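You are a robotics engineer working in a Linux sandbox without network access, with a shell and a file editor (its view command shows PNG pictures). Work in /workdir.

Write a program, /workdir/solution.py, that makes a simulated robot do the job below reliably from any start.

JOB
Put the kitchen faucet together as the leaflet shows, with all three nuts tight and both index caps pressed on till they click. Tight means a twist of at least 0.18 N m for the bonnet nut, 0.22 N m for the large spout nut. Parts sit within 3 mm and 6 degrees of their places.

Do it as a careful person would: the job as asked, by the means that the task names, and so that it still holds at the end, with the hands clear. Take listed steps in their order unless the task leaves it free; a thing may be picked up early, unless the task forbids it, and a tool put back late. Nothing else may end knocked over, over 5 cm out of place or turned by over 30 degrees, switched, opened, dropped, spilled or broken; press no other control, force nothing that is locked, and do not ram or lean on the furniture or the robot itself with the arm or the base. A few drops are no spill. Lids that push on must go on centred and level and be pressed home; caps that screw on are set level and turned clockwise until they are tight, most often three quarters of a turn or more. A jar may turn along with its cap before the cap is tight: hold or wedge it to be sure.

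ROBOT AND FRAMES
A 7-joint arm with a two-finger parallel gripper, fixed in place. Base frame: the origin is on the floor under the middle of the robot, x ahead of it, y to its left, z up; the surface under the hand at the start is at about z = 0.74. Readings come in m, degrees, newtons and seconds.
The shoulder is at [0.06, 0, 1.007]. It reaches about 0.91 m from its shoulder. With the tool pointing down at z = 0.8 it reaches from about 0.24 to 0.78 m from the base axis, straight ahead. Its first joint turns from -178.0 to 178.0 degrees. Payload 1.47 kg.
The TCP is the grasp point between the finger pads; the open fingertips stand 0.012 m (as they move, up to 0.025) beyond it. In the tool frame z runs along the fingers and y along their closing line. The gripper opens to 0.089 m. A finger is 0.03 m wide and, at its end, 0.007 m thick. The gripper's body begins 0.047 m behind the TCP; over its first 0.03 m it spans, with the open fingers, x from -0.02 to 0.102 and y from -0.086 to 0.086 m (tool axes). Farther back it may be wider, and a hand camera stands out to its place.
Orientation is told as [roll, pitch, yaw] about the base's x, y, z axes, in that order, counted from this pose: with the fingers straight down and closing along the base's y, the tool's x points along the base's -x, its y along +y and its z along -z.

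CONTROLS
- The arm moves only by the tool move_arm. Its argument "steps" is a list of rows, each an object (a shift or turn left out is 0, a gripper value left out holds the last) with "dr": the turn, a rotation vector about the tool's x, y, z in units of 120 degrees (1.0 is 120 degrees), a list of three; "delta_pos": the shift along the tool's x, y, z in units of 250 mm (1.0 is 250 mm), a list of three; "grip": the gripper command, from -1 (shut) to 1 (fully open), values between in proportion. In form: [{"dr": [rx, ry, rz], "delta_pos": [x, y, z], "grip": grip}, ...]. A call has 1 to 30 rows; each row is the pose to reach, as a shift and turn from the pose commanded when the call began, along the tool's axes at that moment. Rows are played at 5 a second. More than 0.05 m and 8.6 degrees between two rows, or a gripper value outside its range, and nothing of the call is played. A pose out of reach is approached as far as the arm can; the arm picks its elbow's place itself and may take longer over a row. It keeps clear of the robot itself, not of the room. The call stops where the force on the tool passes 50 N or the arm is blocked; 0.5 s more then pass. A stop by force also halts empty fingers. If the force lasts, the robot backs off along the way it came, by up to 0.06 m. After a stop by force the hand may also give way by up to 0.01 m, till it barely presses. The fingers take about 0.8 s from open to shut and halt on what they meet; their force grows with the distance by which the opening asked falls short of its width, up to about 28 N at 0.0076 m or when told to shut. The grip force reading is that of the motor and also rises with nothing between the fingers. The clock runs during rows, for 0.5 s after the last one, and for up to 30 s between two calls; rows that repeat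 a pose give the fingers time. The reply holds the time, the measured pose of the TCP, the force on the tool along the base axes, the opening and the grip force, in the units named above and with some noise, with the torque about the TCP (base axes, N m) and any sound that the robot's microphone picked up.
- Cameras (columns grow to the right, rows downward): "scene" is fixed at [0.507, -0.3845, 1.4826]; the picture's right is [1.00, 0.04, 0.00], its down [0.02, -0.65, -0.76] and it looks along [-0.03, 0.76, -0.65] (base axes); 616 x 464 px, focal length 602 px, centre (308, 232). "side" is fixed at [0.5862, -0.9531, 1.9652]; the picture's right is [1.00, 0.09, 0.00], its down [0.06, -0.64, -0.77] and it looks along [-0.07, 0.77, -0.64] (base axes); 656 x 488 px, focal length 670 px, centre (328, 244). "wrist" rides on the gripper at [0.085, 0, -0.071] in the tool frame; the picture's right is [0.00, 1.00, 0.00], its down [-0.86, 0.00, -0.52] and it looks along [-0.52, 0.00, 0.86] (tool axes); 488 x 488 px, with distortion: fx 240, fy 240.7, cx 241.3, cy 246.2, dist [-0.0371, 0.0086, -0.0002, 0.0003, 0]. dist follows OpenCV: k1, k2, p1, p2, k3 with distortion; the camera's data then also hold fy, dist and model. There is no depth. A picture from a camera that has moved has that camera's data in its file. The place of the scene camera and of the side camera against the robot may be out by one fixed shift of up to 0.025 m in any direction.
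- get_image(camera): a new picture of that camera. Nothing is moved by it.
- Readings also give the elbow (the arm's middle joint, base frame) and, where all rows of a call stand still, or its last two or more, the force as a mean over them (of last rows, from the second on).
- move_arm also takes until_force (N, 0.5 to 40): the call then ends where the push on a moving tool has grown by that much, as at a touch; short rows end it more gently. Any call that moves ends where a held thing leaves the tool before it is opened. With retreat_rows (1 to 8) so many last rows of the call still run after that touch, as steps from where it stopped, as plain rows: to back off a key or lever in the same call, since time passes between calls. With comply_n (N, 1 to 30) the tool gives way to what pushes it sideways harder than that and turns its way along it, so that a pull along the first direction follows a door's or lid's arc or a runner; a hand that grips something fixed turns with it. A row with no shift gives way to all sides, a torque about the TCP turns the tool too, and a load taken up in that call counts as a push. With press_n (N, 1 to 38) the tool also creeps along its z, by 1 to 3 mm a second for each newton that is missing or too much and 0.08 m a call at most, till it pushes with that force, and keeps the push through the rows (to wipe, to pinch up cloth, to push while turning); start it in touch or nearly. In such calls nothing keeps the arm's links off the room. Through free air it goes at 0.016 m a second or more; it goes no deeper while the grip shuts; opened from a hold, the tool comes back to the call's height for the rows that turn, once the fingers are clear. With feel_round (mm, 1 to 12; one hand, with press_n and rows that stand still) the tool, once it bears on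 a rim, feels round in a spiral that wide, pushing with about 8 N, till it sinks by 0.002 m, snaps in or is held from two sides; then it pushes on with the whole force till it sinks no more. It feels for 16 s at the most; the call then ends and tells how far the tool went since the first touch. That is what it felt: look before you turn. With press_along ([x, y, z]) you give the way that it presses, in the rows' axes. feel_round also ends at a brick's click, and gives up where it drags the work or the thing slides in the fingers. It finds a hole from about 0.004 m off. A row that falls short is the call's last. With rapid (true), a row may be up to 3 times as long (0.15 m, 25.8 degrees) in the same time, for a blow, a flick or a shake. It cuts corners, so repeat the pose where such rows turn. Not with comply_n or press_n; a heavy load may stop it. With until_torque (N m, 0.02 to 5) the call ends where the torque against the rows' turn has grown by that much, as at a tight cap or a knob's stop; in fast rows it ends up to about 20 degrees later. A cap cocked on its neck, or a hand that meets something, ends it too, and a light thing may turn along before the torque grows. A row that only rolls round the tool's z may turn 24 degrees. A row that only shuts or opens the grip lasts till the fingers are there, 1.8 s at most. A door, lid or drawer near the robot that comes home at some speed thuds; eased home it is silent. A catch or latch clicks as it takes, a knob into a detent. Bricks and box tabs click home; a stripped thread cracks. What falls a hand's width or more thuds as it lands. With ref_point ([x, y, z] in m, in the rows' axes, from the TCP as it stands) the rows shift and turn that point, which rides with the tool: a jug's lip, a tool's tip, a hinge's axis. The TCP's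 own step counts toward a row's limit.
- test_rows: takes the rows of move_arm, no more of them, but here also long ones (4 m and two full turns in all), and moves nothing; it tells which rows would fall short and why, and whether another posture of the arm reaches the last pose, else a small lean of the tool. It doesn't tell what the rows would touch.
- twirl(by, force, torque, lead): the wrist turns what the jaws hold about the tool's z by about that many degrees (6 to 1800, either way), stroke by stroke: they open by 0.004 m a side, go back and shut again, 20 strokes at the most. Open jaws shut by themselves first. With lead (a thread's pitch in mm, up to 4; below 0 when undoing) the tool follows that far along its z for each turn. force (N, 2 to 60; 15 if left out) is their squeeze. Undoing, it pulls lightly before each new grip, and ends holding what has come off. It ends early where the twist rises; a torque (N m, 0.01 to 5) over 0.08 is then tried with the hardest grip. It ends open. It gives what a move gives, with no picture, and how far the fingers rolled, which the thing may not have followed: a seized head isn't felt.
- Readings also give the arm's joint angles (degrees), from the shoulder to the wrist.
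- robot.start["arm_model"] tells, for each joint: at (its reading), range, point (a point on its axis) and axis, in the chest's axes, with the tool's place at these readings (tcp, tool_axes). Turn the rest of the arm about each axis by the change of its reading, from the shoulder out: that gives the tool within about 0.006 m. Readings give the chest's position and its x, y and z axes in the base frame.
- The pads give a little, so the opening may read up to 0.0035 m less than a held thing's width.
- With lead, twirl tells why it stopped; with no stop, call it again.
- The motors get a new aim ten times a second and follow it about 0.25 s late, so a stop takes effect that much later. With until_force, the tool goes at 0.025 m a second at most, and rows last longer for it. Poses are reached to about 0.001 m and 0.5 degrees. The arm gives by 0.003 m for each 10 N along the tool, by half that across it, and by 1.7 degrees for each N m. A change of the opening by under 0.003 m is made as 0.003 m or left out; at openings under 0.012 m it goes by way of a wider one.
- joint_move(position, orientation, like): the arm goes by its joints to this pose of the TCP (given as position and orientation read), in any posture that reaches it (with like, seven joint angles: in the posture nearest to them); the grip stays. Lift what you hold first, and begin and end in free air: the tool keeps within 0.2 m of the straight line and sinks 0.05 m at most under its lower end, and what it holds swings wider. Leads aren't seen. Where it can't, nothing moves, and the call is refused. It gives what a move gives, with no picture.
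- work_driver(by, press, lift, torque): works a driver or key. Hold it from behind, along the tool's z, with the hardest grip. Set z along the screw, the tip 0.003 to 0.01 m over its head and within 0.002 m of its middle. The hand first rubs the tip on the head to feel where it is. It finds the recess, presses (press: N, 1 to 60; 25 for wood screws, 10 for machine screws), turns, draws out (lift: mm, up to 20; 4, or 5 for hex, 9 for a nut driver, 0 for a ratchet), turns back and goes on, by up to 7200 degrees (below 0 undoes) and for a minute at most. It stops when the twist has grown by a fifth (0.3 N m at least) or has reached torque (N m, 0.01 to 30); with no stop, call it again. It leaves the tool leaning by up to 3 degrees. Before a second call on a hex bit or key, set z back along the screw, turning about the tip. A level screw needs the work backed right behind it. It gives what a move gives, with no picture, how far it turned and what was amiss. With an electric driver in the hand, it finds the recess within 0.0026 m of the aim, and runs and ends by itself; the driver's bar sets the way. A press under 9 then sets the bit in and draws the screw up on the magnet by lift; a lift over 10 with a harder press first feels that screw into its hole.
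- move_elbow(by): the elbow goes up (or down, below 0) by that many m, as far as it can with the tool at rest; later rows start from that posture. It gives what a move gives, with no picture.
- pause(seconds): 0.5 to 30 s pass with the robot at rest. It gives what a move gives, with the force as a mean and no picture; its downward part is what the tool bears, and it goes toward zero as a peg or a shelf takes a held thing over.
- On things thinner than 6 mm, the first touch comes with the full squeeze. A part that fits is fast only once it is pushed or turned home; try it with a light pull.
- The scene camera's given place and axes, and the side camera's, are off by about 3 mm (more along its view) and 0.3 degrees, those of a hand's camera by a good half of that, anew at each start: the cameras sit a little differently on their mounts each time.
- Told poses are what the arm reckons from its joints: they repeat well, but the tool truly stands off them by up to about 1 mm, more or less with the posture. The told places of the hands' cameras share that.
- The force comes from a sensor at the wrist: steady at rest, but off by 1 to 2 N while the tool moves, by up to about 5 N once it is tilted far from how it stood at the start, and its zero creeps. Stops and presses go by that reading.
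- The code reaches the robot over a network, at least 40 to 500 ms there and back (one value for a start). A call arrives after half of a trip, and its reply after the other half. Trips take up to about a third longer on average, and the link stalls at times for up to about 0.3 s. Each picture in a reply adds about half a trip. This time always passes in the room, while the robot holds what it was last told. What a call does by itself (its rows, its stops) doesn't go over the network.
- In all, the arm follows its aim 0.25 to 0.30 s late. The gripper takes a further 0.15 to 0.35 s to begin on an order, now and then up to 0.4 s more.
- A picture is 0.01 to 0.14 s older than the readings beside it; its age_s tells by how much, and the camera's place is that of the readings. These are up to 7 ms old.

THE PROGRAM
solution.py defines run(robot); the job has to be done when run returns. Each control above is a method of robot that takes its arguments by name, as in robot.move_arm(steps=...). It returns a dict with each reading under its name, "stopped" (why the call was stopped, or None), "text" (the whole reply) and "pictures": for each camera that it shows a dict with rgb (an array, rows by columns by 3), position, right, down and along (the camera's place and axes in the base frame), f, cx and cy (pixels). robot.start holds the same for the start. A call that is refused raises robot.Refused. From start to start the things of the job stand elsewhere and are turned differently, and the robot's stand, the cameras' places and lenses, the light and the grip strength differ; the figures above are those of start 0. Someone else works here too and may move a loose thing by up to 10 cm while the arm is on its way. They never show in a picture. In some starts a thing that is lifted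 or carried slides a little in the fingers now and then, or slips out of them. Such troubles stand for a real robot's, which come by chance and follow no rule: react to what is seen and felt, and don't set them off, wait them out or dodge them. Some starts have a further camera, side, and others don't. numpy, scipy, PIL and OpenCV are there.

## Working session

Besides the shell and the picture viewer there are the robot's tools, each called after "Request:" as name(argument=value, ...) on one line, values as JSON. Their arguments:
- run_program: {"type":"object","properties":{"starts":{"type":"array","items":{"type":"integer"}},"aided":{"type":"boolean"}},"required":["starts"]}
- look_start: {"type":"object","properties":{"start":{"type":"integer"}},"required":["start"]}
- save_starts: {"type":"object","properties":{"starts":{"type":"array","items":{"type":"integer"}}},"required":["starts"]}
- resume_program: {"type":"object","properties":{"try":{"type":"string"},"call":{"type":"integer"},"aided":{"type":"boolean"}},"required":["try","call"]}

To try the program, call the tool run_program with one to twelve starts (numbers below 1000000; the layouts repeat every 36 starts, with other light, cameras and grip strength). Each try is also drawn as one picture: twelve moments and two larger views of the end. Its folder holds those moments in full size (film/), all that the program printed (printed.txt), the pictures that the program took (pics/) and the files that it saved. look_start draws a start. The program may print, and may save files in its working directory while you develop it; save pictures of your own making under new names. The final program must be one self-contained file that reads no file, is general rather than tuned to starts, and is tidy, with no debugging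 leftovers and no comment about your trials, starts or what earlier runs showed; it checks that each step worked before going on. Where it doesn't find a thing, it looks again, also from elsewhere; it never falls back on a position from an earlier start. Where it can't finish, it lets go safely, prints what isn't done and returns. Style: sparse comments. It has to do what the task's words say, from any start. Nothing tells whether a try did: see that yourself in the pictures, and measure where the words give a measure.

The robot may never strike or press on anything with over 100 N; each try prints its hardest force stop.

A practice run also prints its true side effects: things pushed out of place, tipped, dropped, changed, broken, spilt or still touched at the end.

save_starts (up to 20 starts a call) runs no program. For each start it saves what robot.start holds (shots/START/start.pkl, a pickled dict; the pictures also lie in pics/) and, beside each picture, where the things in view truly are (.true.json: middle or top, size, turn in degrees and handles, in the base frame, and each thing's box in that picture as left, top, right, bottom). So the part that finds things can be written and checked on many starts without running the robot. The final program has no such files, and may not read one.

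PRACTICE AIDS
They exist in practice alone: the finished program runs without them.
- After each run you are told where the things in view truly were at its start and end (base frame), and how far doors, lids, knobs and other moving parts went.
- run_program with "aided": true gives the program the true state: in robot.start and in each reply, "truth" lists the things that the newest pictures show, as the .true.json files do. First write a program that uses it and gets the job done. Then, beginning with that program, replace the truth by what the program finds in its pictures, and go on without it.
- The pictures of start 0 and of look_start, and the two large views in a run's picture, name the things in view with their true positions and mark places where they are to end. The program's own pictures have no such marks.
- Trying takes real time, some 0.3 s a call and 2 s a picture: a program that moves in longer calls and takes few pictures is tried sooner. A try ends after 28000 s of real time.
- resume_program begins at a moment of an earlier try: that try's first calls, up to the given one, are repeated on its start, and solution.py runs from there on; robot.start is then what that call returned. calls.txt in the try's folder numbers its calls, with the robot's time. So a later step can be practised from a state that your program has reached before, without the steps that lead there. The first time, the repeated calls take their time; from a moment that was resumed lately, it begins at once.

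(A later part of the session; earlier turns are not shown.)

```bash
cd /workdir && cat src/e_arm.py src/f_bench.py
```

```text
# ---------------------------------------------------------------- the arm

class Arm:
    def __init__(self, robot):
        self.robot, self.sounds = robot, []
        self.note(robot.start)

    def note(self, reply):
        turn = Rotation.from_euler('xyz', reply['orientation'], degrees=True).as_matrix()
        self.tool = Frame(reply['position'], turn @ TOOL_AT_ZERO)
        self.force, self.torque = np.array(reply['force']), np.array(reply['ft_torque'])
        self.width, self.joints = reply['width'], np.array(reply['joint angles'])
        self.elbow, self.stopped, self.text = np.array(reply['elbow']), reply['stopped'], reply['text']
        self.sounds += [row for row in self.text.splitlines() if row.startswith('heard')]

    @property
    def pose(self):
        return pose_near(self.tool)

    def play(self, frames, **options):
        """Passes through tool frames until they are done or the arm is stopped."""
        for first in range(0, len(frames), 30):
            rows = []
            for frame in frames[first:first + 30]:
                step = self.tool.inverse() @ frame
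                rows.append({'delta_pos': (step.p / 0.25).tolist(),
                             'dr': (Rotation.from_matrix(step.R).as_rotvec(degrees=True) / 120).tolist()})
            self.note(self.robot.move_arm(steps=rows, **options))
            if self.stopped or 'out of reach' in self.text:
                break

    def glide(self, goal, step=0.02, **options):
        """Goes straight to a tool frame."""
        shift = goal.p - self.tool.p
        turn = Rotation.from_matrix(goal.R @ self.tool.R.T).as_rotvec(degrees=True)
        n = int(max(np.linalg.norm(shift) / step, np.linalg.norm(turn) / 6)) + 1
        frames = [Frame(self.tool.p + shift * k / n, spin(turn, k / n) @ self.tool.R) for k in range(1, n + 1)]
        self.play(frames + frames[-1:], **options)

    def turn(self, centre, degrees, **options):
        """Turns clockwise about an upright axis."""
        angles = np.linspace(0, degrees, int(abs(degrees) / 7.6) + 2)[1:]
        self.play([self.tool.turned(spin(UP, -angle), centre) for angle in angles], **options)

    def follow(self, path):
        for goal in path:
            self.play([tool_at(pose) for pose in between(self.pose, goal, 0.04, 7.0)[1:]])
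            if self.stopped:
                raise Failed(f'the arm was stopped: {self.stopped}')
            if np.linalg.norm(self.tool.p - goal[:3]) > 0.006 or np.abs(self.pose - goal)[3:].max() > 3:
                raise Failed('the arm fell short')

    def grip(self, width):
        self.note(self.robot.move_arm(steps=[{'grip': float(np.clip(2 * width / OPEN - 1, -1, 1))}]))

    def press(self, force, rows=10, **options):
        down = (-UP @ self.tool.R).tolist()
        self.note(self.robot.move_arm(steps=[{}] * rows, press_n=force, press_along=down, **options))

    def rest(self):
        self.note(self.robot.pause(seconds=0.5))

    def raise_elbow(self):
        sag = elbow_and_wrist(self.pose[None])[0][0, 2] - self.elbow[2]
        if sag > 0.02:
            self.note(self.robot.move_elbow(by=float(sag)))

    def unwind(self, pose):
        tool = tool_at(pose)
        radial = heading(tool.p - SHOULDER)
        angles = Rotation.from_matrix(tool.R @ TOOL_AT_ZERO).as_euler('xyz', degrees=True)
        like = [float(radial), 0, 0, 110, 0, 80, float(radial - pose[3])]
        self.note(self.robot.joint_move(position=tool.p.tolist(), orientation=angles.tolist(), like=like))

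    def picture(self, camera='wrist'):
        return self.robot.get_image(camera=camera)['pictures'][camera]


# ---------------------------------------------------------------- what lies where

UPRIGHT, LYING, INVERTED = WAYS = range(3)


class Part:
    def __init__(self, shape, frame, score=0.0):
        self.shape, self.frame, self.score = shape, frame, score
        self.port, self.turned = None, 0.0

    @property
    def loose(self):
        return self.port is None and self.shape is not SPOUT

    @property
    def way(self):
        return int(np.searchsorted([35, 145], lean(self.frame.axis)))

    @property
    def lying(self):
        return self.way == LYING

    @property
    def width(self):
        return FITS[self.shape].width * (1.155 if self.lying and self.shape.hexagon else 1)


def rest_frames(shape, way, point, level):
    """The frames in which a part can rest that way on a surface, with its coloured band over the point."""
    tipped = spin([0, 1, 0], (0, shape.side_lean, 180)[way])
    turns = spin(UP, np.arange(0, 360 if way == LYING else 60 if shape.hexagon else 1, 15)) @ tipped
    return [Frame(np.r_[point[:2] - R[:2, 2] * shape.band_level, level + shape.drop(R)], R) for R in turns]


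class Bench:
    CELL = 0.0025

    def __init__(self, deck, views):
        self.fixtures, self.parts, self.fallen = {DECK: deck}, [], set()
        self.ticks = np.arange(-0.5, 0.5, self.CELL), np.arange(-0.3, 0.28, self.CELL)
        bare = self.cells(0)[30:90:3, 80:320:3].reshape(-1, 3)
        wood = np.log(np.concatenate([view.at(view.image, view.pixels(bare[view.sees(bare)])) for view in views]) + 8)
        self.wood = np.median(wood, axis=0)
        self.wood_tint = np.median(wood[:, :2] - wood[:, 1:], axis=0)

    @property
    def deck(self):
        return self.fixtures[DECK]

    @property
    def level(self):
        return self.deck.p[2] - DECK.height

    def port(self, name):
        return self.deck.out([DECK.ports[name][0], 0, 0])

    def cells(self, height):
        x, y = np.meshgrid(*self.ticks)
        return self.deck.out(np.stack([x, y, np.full_like(x, height - DECK.height)], -1))

    def solids(self, without=()):
        things = [(shape, frame) for shape, frame in self.fixtures.items()]
        things += [(part.shape, part.frame) for part in self.parts if part not in without and part.frame]
        return [solid for shape, frame in things for solid in shape.solids(frame)]

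    def tints(self, pixels):
        """How well pixels match each colour of part, with the table as the white balance."""
        log = np.log(pixels + 8)
        red = log[..., 0] - log[..., 1] - self.wood_tint[0] + 0.28
        yellow = log[..., 1] - log[..., 2] - self.wood_tint[1] + 0.36
        light = log[..., 1] - self.wood[1]
        plain = np.clip((0.46 - np.abs(red + yellow)) / 0.15, 0, 1) * (np.abs(red - yellow) < 0.25)
        return {'red': np.clip((red - yellow - 0.2) / 0.2, 0, 1), 'blue': np.clip((-red - yellow - 0.08) / 0.18, 0, 1),
                'metal': plain, 'white': plain * np.clip(1 + (light + 0.3) / 0.5, 0, 1),
                'black': np.maximum(plain, light < -1.1) * np.clip(-light / 0.3, 0, 1)}

    def unhidden(self, view):
        """The view without the pixels in which something large may stand before the table."""
        view = copy.copy(view)
        view.clear = view.clear.copy()
        for solid in self.solids([part for part in self.parts if part.loose]):
            view.hide(solid.corners())
        return view

    def sweep(self, shape, views, height, yaws):
        """Frames at which a flat outline best matches the edges at that height, over the whole table."""
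        cells, field, seen = self.cells(height), 0, 0
        for view in views:
            pixels = view.pixels(cells).astype('f4')
            image = cv2.remap(view.image, pixels[..., 0], pixels[..., 1], cv2.INTER_LINEAR)
            slant = ((cv2.Sobel(image, -1, 1, 0) + 1j * cv2.Sobel(image, -1, 0, 1)) ** 2).sum(-1) / 64
            mask = cv2.erode(view.at(self.unhidden(view).clear, pixels), np.ones((3, 3)))
            field, seen = field + mask * slant / (np.abs(slant) + 150), seen + mask
        field = field / np.maximum(seen, 2)
        layers = [cv2.GaussianBlur(layer.astype('f4'), (0, 0), 0.8) for layer in (field.real, field.imag)]
        edges, found = shape.outline(UP), []
        half = int(np.linalg.norm(edges[:, :2], axis=1).max() / self.CELL) + 2
        for yaw in yaws:
            turn = spin(UP, yaw)
            columns, rows = np.rint(edges[:, :3] @ turn.T / self.CELL + half).astype(int).T[:2]
            kernel = np.zeros((2 * half + 1, 2 * half + 1), complex)
            kernel[rows, columns] = -np.exp(2j * np.radians(heading(edges[:, 3:] @ turn.T)))
            score = sum(cv2.filter2D(layer, -1, weights.astype('f4'), borderType=cv2.BORDER_CONSTANT)
                        for layer, weights in zip(layers, (kernel.real, kernel.imag)))
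            cell = np.unravel_index(score.argmax(), score.shape)
            found.append((score[cell], Frame(cells[cell], self.deck.R @ turn)))
        return [frame for _, frame in sorted(found, key=lambda pair: -pair[0])[:4]]

    def find_fixtures(self, views):
        """Finds the leaflet, the two wooden blocks and the spout; returns whether all were there."""
        self.fixtures = {DECK: self.deck}
        footprint = Block(2 * LEAFLET.half_width, 0.185, 0)
        guesses = {LEAFLET: lambda: [frame @ Frame([0, -0.0925, 0]) for frame in self.sweep(footprint, views, 0, range(-24, 25))],
                   RACK: lambda: self.sweep(RACK, views, 2 * RACK.half[2], range(0, 180, 5)),
                   SPOUT_STAND: lambda: self.sweep(SPOUT_STAND, views, 2 * SPOUT_STAND.half[2], range(0, 180, 5))}
        for shape, guess in guesses.items():
            fits = [refine(shape, frame, views, freedoms(0.005, 0.005, yaw=3), (5, 3, 2)) for frame in guess()]
            best = max(fits, key=lambda frame: agreement(shape, frame, views)[0])
            if agreement(shape, best, views)[0] > 0.5:
                self.fixtures[shape] = best
        return len(self.fixtures) == 4

    def find_spout(self, views):
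        stand = self.fixtures[SPOUT_STAND]
        turns = [stand @ Frame([0, 0, 0], spin(UP, yaw) @ spin([1, 0, 0], 1.7)) for yaw in np.arange(0, 360, 2.5)]
        frame = max(turns, key=lambda frame: agreement(SPOUT, frame, views)[0])
        frame = refine(SPOUT, frame, views, freedoms(0.0003, 0.0003, 0, 0.3, 0.3, 2))
        return Part(SPOUT, frame, agreement(SPOUT, frame, views)[0])

    def spots(self, views, least=0.22):
        """Places on the table that have a part's colour in most of the views."""
        layers = [(view, self.tints(view.image)) for view in views]
        spots = []
        for height in (0.008, 0.02, 0.031):
            cells = self.cells(height)
            sums, seen = dict.fromkeys(('red', 'blue', 'metal'), 0), 0
            for view, tints in layers:
                pixels = view.pixels(cells)
                open_ = view.at(view.clear, pixels)
                seen = seen + open_
                for colour in sums:
                    sums[colour] = sums[colour] + open_ * view.at(tints[colour], pixels)
            for colour, total in sums.items():
                share, size = (total / np.maximum(seen, 1)).astype('f4'), 3.6 if colour == 'metal' else 1.8
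                peaks = cv2.GaussianBlur(share, (0, 0), size) - cv2.GaussianBlur(share, (0, 0), 12)
                spots += [(peaks[row, column], colour, cells[row, column])
                          for row, column in np.argwhere((peaks == maximum_filter(peaks, 9)) & (peaks > least))]
        kept = []
        for _, colour, point in sorted(spots, key=lambda spot: -spot[0]):
            if all(np.linalg.norm((point - other)[:2]) > 0.016 or colour != shade for shade, other in kept):
                kept.append((colour, point))
        return kept

    def likeness(self, shape, frame, views):
        """How well both the outline and the colour of a part match, from 0 to 1."""
        matches = [[0.0]]
        for view in views:
            points = frame.out(shape.skin(frame.into(view.camera.p)))
            matches.append(self.tints(view.at(view.image, view.pixels(points[view.sees(points)])))[shape.colour])
        return agreement(shape, frame, views)[0] * min(np.concatenate(matches).mean() / 0.75, 1)

    def settle(self, shape, frame, views):
        """Refits a resting part without lifting it off its surface."""
        turns = shape.hexagon or 20 < lean(frame.axis) < 160
        return refine(shape, frame, views, freedoms(0.004, 0.004, yaw=8 * turns))

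    def readings(self, shapes, point, views, ways=WAYS, likely=UPRIGHT, spread=0.009):
        """Each way that one of the shapes could rest near a point, the most like first."""
        found = []
        for shape, way in itertools.product(shapes, ways):
            if way != INVERTED or shape in self.fallen:
                frame = search(shape, rest_frames(shape, way, point, self.level), views, spread, 0.0018)
                frame = self.settle(shape, frame, views)
                found.append(Part(shape, frame, self.likeness(shape, frame, views) * (1 if way == likely else 0.85)))
        return sorted(found, key=lambda part: -part.score)

    def find_parts(self, views, shapes):
        """Finds the given loose parts; those not seen are left out."""
        views = [self.unhidden(view) for view in views]
        spots, wanted, found = self.spots(views), list(shapes), []
        for ways, enough in (((UPRIGHT, INVERTED), 0.6), (WAYS, 0.36)):
            readings = []
            for colour, point in spots:
                if all(np.linalg.norm((point - part.frame.p)[:2]) > part.shape.radius + 0.006 for part in found):
                    facing = sorted((view for view in views if view.sees(point)),
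                                    key=lambda view: np.linalg.norm(view.camera.p - point))
                    alike = [shape for shape in dict.fromkeys(wanted if LYING in ways else shapes) if shape.hue == colour]
                    readings += self.readings(alike, point, facing[:3], ways)[:1]
            for part in sorted(readings, key=lambda part: -part.score):
                apart = all(np.linalg.norm(part.frame.p - other.frame.p) > 0.8 * (part.shape.radius + other.shape.radius)
                            for other in found)
                if part.score > enough and part.shape in wanted and apart:
                    wanted.remove(part.shape)
                    found.append(part)
        return found
```

```bash
cd /workdir && cat src/g_plan.py
```

```text
# ---------------------------------------------------------------- choosing grasps

class Fit:
    """How a part is held and where it goes.

    hold and lowest: heights over its lower end of the gripped spot and of the lowest the fingers may come;
    entry and seat: heights of its lower end over the port's top; probe: the opening for pressing on its top.
    """

    def __init__(self, width, hold, lowest, entry, seat, push, probe=None):
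        self.width, self.hold, self.lowest = width, hold, lowest
        self.entry, self.seat, self.push, self.probe = entry, seat, push, probe


CARTRIDGE_FIT = Fit(0.008, hold=0.055, lowest=0.038, entry=0.0, seat=-0.024, push=26, probe=0.0)
CAP_FIT = Fit(0.019, hold=0.008, lowest=0.002, entry=0.050, seat=0.040, push=8, probe=0.0)
FITS = {HOT_CARTRIDGE: CARTRIDGE_FIT, COLD_CARTRIDGE: CARTRIDGE_FIT, HOT_CAP: CAP_FIT, COLD_CAP: CAP_FIT,
        BUSHING: Fit(0.0335, hold=0.0275, lowest=0.0232, entry=0.0, seat=-0.022, push=16, probe=0.019),
        BONNET_NUT: Fit(0.037, hold=0.012, lowest=0.0025, entry=0.050, seat=-0.004, push=8),
        LARGE_NUT: Fit(0.045, hold=0.011, lowest=0.0025, entry=0.010, seat=-0.004, push=8),
        KNOB: Fit(0.046, hold=0.012, lowest=0.0025, entry=0.050, seat=0.015, push=10, probe=0.02)}
STEPS = [(HOT_CARTRIDGE, 'hot'), (COLD_CARTRIDGE, 'cold'), (BUSHING, 'middle'), (BONNET_NUT, 'hot'),
         (BONNET_NUT, 'cold'), (LARGE_NUT, 'middle'), (KNOB, 'hot'), (KNOB, 'cold'), (HOT_CAP, 'hot'),
         (COLD_CAP, 'cold'), (SPOUT, 'middle')]
CRUISE, SPOUT_SEAT, SPOUT_HOLD = 0.08, 0.013, 0.085


@functools.lru_cache(None)
def pad_spot(*limits, aside=0.0):
    """The best spot on the pad (across, from the tip) for a point; each limit is a tilt and the room under the point."""
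    across, depth = np.meshgrid(np.arange(-0.012, 0.0121, 0.0005), np.arange(0.0025, 0.0161, 0.0005))
    worth = np.minimum(depth, 0.015 - np.abs(across)) + 0.1 * (depth - np.abs(across))
    worth[across * aside < aside ** 2 - 1e-9] = -1
    for tilt, room in limits:
        sin, cos = np.sin(np.radians(tilt)), np.cos(np.radians(tilt))
        worth[0.015 * abs(sin) + across * sin + depth * cos > room + 1e-6] = -1
    best = worth.argmax()
    return (across.flat[best], depth.flat[best]) if worth.flat[best] > 0 else None


def holding(point, azimuth, tilt, width, spot):
    """The hand pose that has the point at that spot between the pads."""
    return pose_of(point - hand_axes(azimuth, tilt) @ [spot[0], 0, tip_reach(width) - spot[1]], azimuth, tilt)


def slant(axis, azimuth):
    """The tilt of a hand at that azimuth whose fingers point down along the axis."""
    return np.degrees(np.arctan2(-axis @ spin(UP, azimuth)[:, 0], axis[2]))


def upright_tilt(in_hand):
    """The tilt of the hand at which a held part stands upright."""
    return np.degrees(np.arctan2(in_hand.axis[0], -in_hand.axis[2]))


def strain(poses):
    """The cost of a wrist that is swung far round or an arm that is nearly straight."""
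    poses = np.atleast_2d(poses)
    swing = np.abs(poses[:, 3] - heading(poses[:, :3] - SHOULDER))
    return swing / 200 + np.maximum(swing - 130, 0) / 60 + np.maximum(elbow_and_wrist(poses)[2] - 0.632, 0) * 60


def load_of(shape, in_hand):
    balls = shape.balls()
    return np.c_[in_hand.out(balls[:, :3]), balls[:, 3]]


def squeeze(gap):
    """The cost of a narrow gap."""
    return np.interp(gap, (-0.003, 0.001, 0.002, 0.004, 0.007, 0.012), (14, 5, 2.7, 1.3, 0.45, 0))


def way_out(space, pose, rise):
    """The clearer way up from a pose, straight or back along the fingers: its gap and its end."""
    fingers, rise = tool_at(pose).axis, max(rise, 0.02)
    back = fingers * [1, 1, 0] / max(-fingers[2], 0.4)
    ends = [moved(pose, (UP - back * share) * rise) for share in (0, 0.4, 1)]
    gaps = [min(space.least(pose, end), space.clearance(end)[0] - 0.002) - 0.0005 * k for k, end in enumerate(ends)]
    return max(gaps), ends[int(np.argmax(gaps))]


class Grasp:
    """final_slant is None if the part can go straight to its port, else the slant to set it down at."""

    def __init__(self, pose, above, opening, closed, gap, cost, final_slant=None):
        self.pose, self.above, self.opening, self.closed = pose, above, opening, closed
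        self.gap, self.cost, self.final_slant = gap, cost, final_slant


class Planner:
    def __init__(self, bench):
        self.bench = bench

    def space(self, width, without=(), load=None, floor=0.0):
        """Free space with a floor at some height over the table."""
        column = Solid(Frame(SHOULDER - 0.15 * UP), 0.1, 0.2)
        return Space(self.bench.solids(without) + [column], width, load, self.bench.level + floor)

    def space_at(self, port, width, without=()):
        """Free space without the port itself and what sits on it."""
        space = self.space(width, [part for part in self.bench.parts if part.port == port] + list(without))
        space.solids = [solid for solid in space.solids if solid.distance(self.bench.port(port)) > 0.003]
        return space

    def port_pose(self, part, in_hand, port):
        """The hand pose that seats a held part upright on a port, and its cost; None if there is none."""
        fit, tilt = FITS[part.shape], upright_tilt(in_hand)
        middle = self.bench.port(port) + UP * (fit.seat + part.shape.height / 2)
        poses = np.array([pose_of(middle - hand_axes(azimuth, tilt) @ in_hand.p, azimuth, tilt)
                          for azimuth in heading(middle - SHOULDER) + np.arange(-130, 131, 10)])
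        space = self.space_at(port, fit.width + 0.02, [part])
        gaps = np.min([space.clearance(moved(poses, UP * lift)) for lift in (0, fit.entry - fit.seat + 0.015, 0.075)], axis=0)
        costs = np.where(gaps > 0.005, strain(poses) + np.maximum(0.02 - gaps, 0) * 50, np.inf)
        return (poses[costs.argmin()], costs.min()) if np.isfinite(costs.min()) else None

    def resting_place(self, part, in_hand, final_slant):
        """The hand pose that sets a held part down on a clear bit of the table, and its cost; None if there is none."""
        bench, tilt = self.bench, wrap(upright_tilt(in_hand) + final_slant)
        ends = [bench.deck.into(frame.p)[0] for frame in bench.fixtures.values()]
        spots = bench.deck.out([(x, y, -DECK.height) for x in np.arange(min(ends), max(ends), 0.025) for y in (-0.11, -0.135, -0.16)])
        space = self.space(FITS[part.shape].width + 0.024, [part])
        room = np.min([solid.distance(spots) for solid in space.solids], axis=0)
        costs = 3 - np.minimum(room, 0.08) * 30 + np.abs(np.linalg.norm((spots - SHOULDER)[:, :2], axis=1) - 0.5) * 2
        R = hand_axes(0, tilt) @ in_hand.R
        poses, totals = [], []
        for k, swing in itertools.product(np.argsort(costs)[:8], range(-120, 121, 20)):
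            azimuth = heading(spots[k] - SHOULDER) + swing
            poses.append(pose_of(spots[k] + UP * part.shape.drop(R) - hand_axes(azimuth, tilt) @ in_hand.p, azimuth, tilt))
            foot = abs(wrap(swing + heading(-R[:, 2])))
            totals.append(costs[k] + abs(swing) / 300 + bool(final_slant) * abs(foot - 70) / 40)
        poses = np.array(poses)
        gaps = np.minimum(space.clearance(poses), space.clearance(moved(poses, UP * CRUISE)))
        totals = np.where(gaps > 0.012, totals, np.inf)
        return (poses[totals.argmin()], totals.min()) if np.isfinite(totals.min()) else None

    def options(self, part, final_slant, fine):
        """Hand poses on a part that let it be put down at the final slant, with the hand's tilt then and a cost."""
        shape, frame, fit = part.shape, part.frame, FITS[part.shape]
        point = frame.out(UP * (fit.hold - shape.height / 2))
        if part.lying:
            azimuths = [(heading(frame.axis) + a + skew, abs(skew) / 15) for a in (0, 180) for skew in ((0, -8, 8) if fine else (0,))]
        elif shape.hexagon:
            azimuths = [(frame.yaw + a + skew, abs(skew) / 25) for a in range(30, 390, 60) for skew in (range(-20, 21, 5) if fine else (0,))]
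        else:
            azimuths = [(self.bench.deck.yaw + a, 0) for a in range(0, 360, 4 if fine else 10)]
        tilts = (-58, -50, -42, -34, -25, -15, 0, 10, 20, 30, 38, 45, 53, 61) + fine * (-8, 5, 15, 25, 34, 42, 49)
        floor = frame.p[2] - shape.drop(frame.R)
        rest = shape.drop(spin([0, 1, 0], final_slant)) + (fit.hold - shape.height / 2) * np.cos(np.radians(final_slant))
        found = []
        for (azimuth, cost), tilt, aside in itertools.product(azimuths, tilts, (0.0,) + fine * (0.005, -0.005, 0.01, -0.01)):
            own = round(wrap(tilt - slant(frame.axis, azimuth)))
            final = wrap(own + final_slant)
            limits = [(tilt, round(point[2] - floor - 0.0025, 4)), (final, rest - 0.0025)]
            if final_slant == 0 or fit is CARTRIDGE_FIT:
                limits.append((own, fit.hold - fit.lowest))
            spot = pad_spot(*limits, aside=aside) if abs(final) <= 62 else None
            if spot:
                cost += (abs(tilt) + abs(final)) / 60 + 0.5 * (tilt < 0) + 60 * abs(aside)
                pose = holding(point, azimuth, tilt, part.width, spot)
                found.append((pose, final, cost))
                if fine and shape is not BUSHING and not part.lying:
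                    found.append((moved(pose, UP * 0.003), final, cost + 0.4))
        return found

    def best_grasp(self, part, final_slant, place, fine):
        """The best free grasp for which place(in_hand) finds a pose."""
        options = self.options(part, final_slant, fine)
        if not options:
            return None
        poses, ranked, places, best = np.array([pose for pose, _, _ in options]), [], {}, None
        shut = self.space(part.width, [part]).clearance(poses)
        for slack, risk in ((0.024, 0.0), (0.011, 0.3)):
            space = self.space(part.width + slack, [part])
            gaps = np.minimum(space.clearance(poses), shut)
            ranked += [(cost + risk + effort, gap, pose, final, space, part.width + slack)
                       for (pose, final, cost), gap, effort in zip(options, gaps, strain(poses)) if gap > -0.002]
        for cost, gap, pose, final, space, opening in sorted(ranked, key=lambda row: row[0] + squeeze(row[1]))[:400]:
            if best and cost + squeeze(gap) + min(found[1] for found in places.values() if found) >= best.cost:
                break
            in_hand = tool_at(pose).inverse() @ part.frame
            if final not in places:
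                places[final] = place(in_hand)
            if places[final] is None:
                continue
            lowest = min(space.lowest(pose), part.frame.p[2] - part.shape.drop(part.frame.R))
            way, above = way_out(space, pose, self.bench.level + CRUISE - lowest)
            carried = self.space(part.width, [part], load_of(part.shape, in_hand), floor=-1)
            if way > -0.003 and carried.least(pose, above) > min(carried.clearance(pose)[0] - 0.002, 0.002):
                gap = min(gap, way + 0.002)
                if best is None or cost + squeeze(gap) + places[final][1] < best.cost:
                    best = Grasp(pose, above, opening, part.width, gap, cost + squeeze(gap) + places[final][1])
        return best

    def grasp(self, part, port):
        """A grasp that takes the part to its port, or else sets it down better; None if there is none."""
        ways = [(None, lambda in_hand: self.port_pose(part, in_hand, port))] if port else []
        ways += [(final_slant, functools.partial(self.resting_place, part, final_slant=final_slant))
                 for final_slant in (0, part.shape.side_lean, -part.shape.side_lean)
                 if final_slant == 0 or part.way != UPRIGHT]
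        best = None
        for final_slant, place in ways:
            grasp = self.best_grasp(part, final_slant or 0, place, False)
            if grasp is None or grasp.gap < 0.007:
                grasp = self.best_grasp(part, final_slant or 0, place, True) or grasp
            if grasp and (best is None or grasp.gap > best.gap + 0.0015):
                best, best.final_slant = grasp, final_slant
            if best and best.gap > 0.003:
                break
        return best

    def gets_shut_in(self, part):
        """Whether the steps before a part's own will leave it much harder to grip than it is now."""
        turn = max(k for k, (shape, _) in enumerate(STEPS) if shape is part.shape)
        later = [shape for shape, _ in STEPS[turn:]]
        future = copy.copy(self.bench)
        future.parts = [other for other in future.parts if other.shape in later]
        future.parts += [self.seated(shape, port) for shape, port in STEPS[:turn]]
        then = Planner(future).grasp(part, STEPS[turn][1])
        if then and then.gap > 0.004:
            return False
        now = self.grasp(part, None)
        return bool(now) and (then is None or now.gap > then.gap + 0.002)

    def seated(self, shape, port, yaw=0.0):
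        part = Part(shape, Frame(self.bench.port(port) + UP * (FITS[shape].seat + shape.height / 2), spin(UP, yaw)))
        part.port = port
        return part

    def over_port(self, port, height, width, azimuths, spot, sweep=0):
        """The most upright hand pose on a port's axis that can also turn clockwise by the sweep."""
        point, space, best = self.bench.port(port) + UP * height, self.space_at(port, width), (np.inf, None)
        for tilt, azimuth in itertools.product((0, 8, 15, 22, 30, 40), azimuths):
            poses = np.array([holding(point, azimuth - turn, tilt, width, spot(tilt)) for turn in range(0, sweep + 1, 15)])
            cost = tilt / 10 + 2 * strain(poses).max()
            if cost < best[0]:
                gap = space.clearance(np.r_[poses, moved(poses, UP * 0.06)]).min()
                if gap > 0.004 and cost + squeeze(gap) < best[0]:
                    best = cost + squeeze(gap), poses[0]
        if best[1] is None:
            raise Failed(f'the {port} port is out of reach')
        return best[1]

    def spout_hold(self, spout, seated):
        """The tool's place on the riser, in the spout's frame, that is free both where the spout is and where it goes."""
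        others, itself, best = self.space(0.05, [spout]), Space(SPOUT.solids(spout.frame), 0.05), (np.inf, None)
        for tilt, azimuth in itertools.product(range(35, 81, 5), range(0, 360, 10)):
            axes = hand_axes(azimuth, tilt)
            hold = Frame(UP * SPOUT_HOLD - axes[:, 2] * (tip_reach(0.02) - 0.017), axes)
            poses = [pose_near(frame @ hold) for frame in (spout.frame, seated)]
            backs = [moved(pose, -0.075 * tool_at(pose).axis) for pose in poses]
            stations = np.array(poses + backs + [moved(pose, UP * 0.06) for pose in poses])
            gap = others.clearance(stations).min()
            if gap > 0.004:
                gap = min(gap, itself.least(poses[0], backs[0]))
                cost = abs(tilt - 60) / 40 + squeeze(gap) + strain(stations).max()
                if gap > 0.004 and cost < best[0]:
                    best = cost, hold
        if best[1] is None:
            raise Failed('the spout cannot be gripped')
        return best[1]
```

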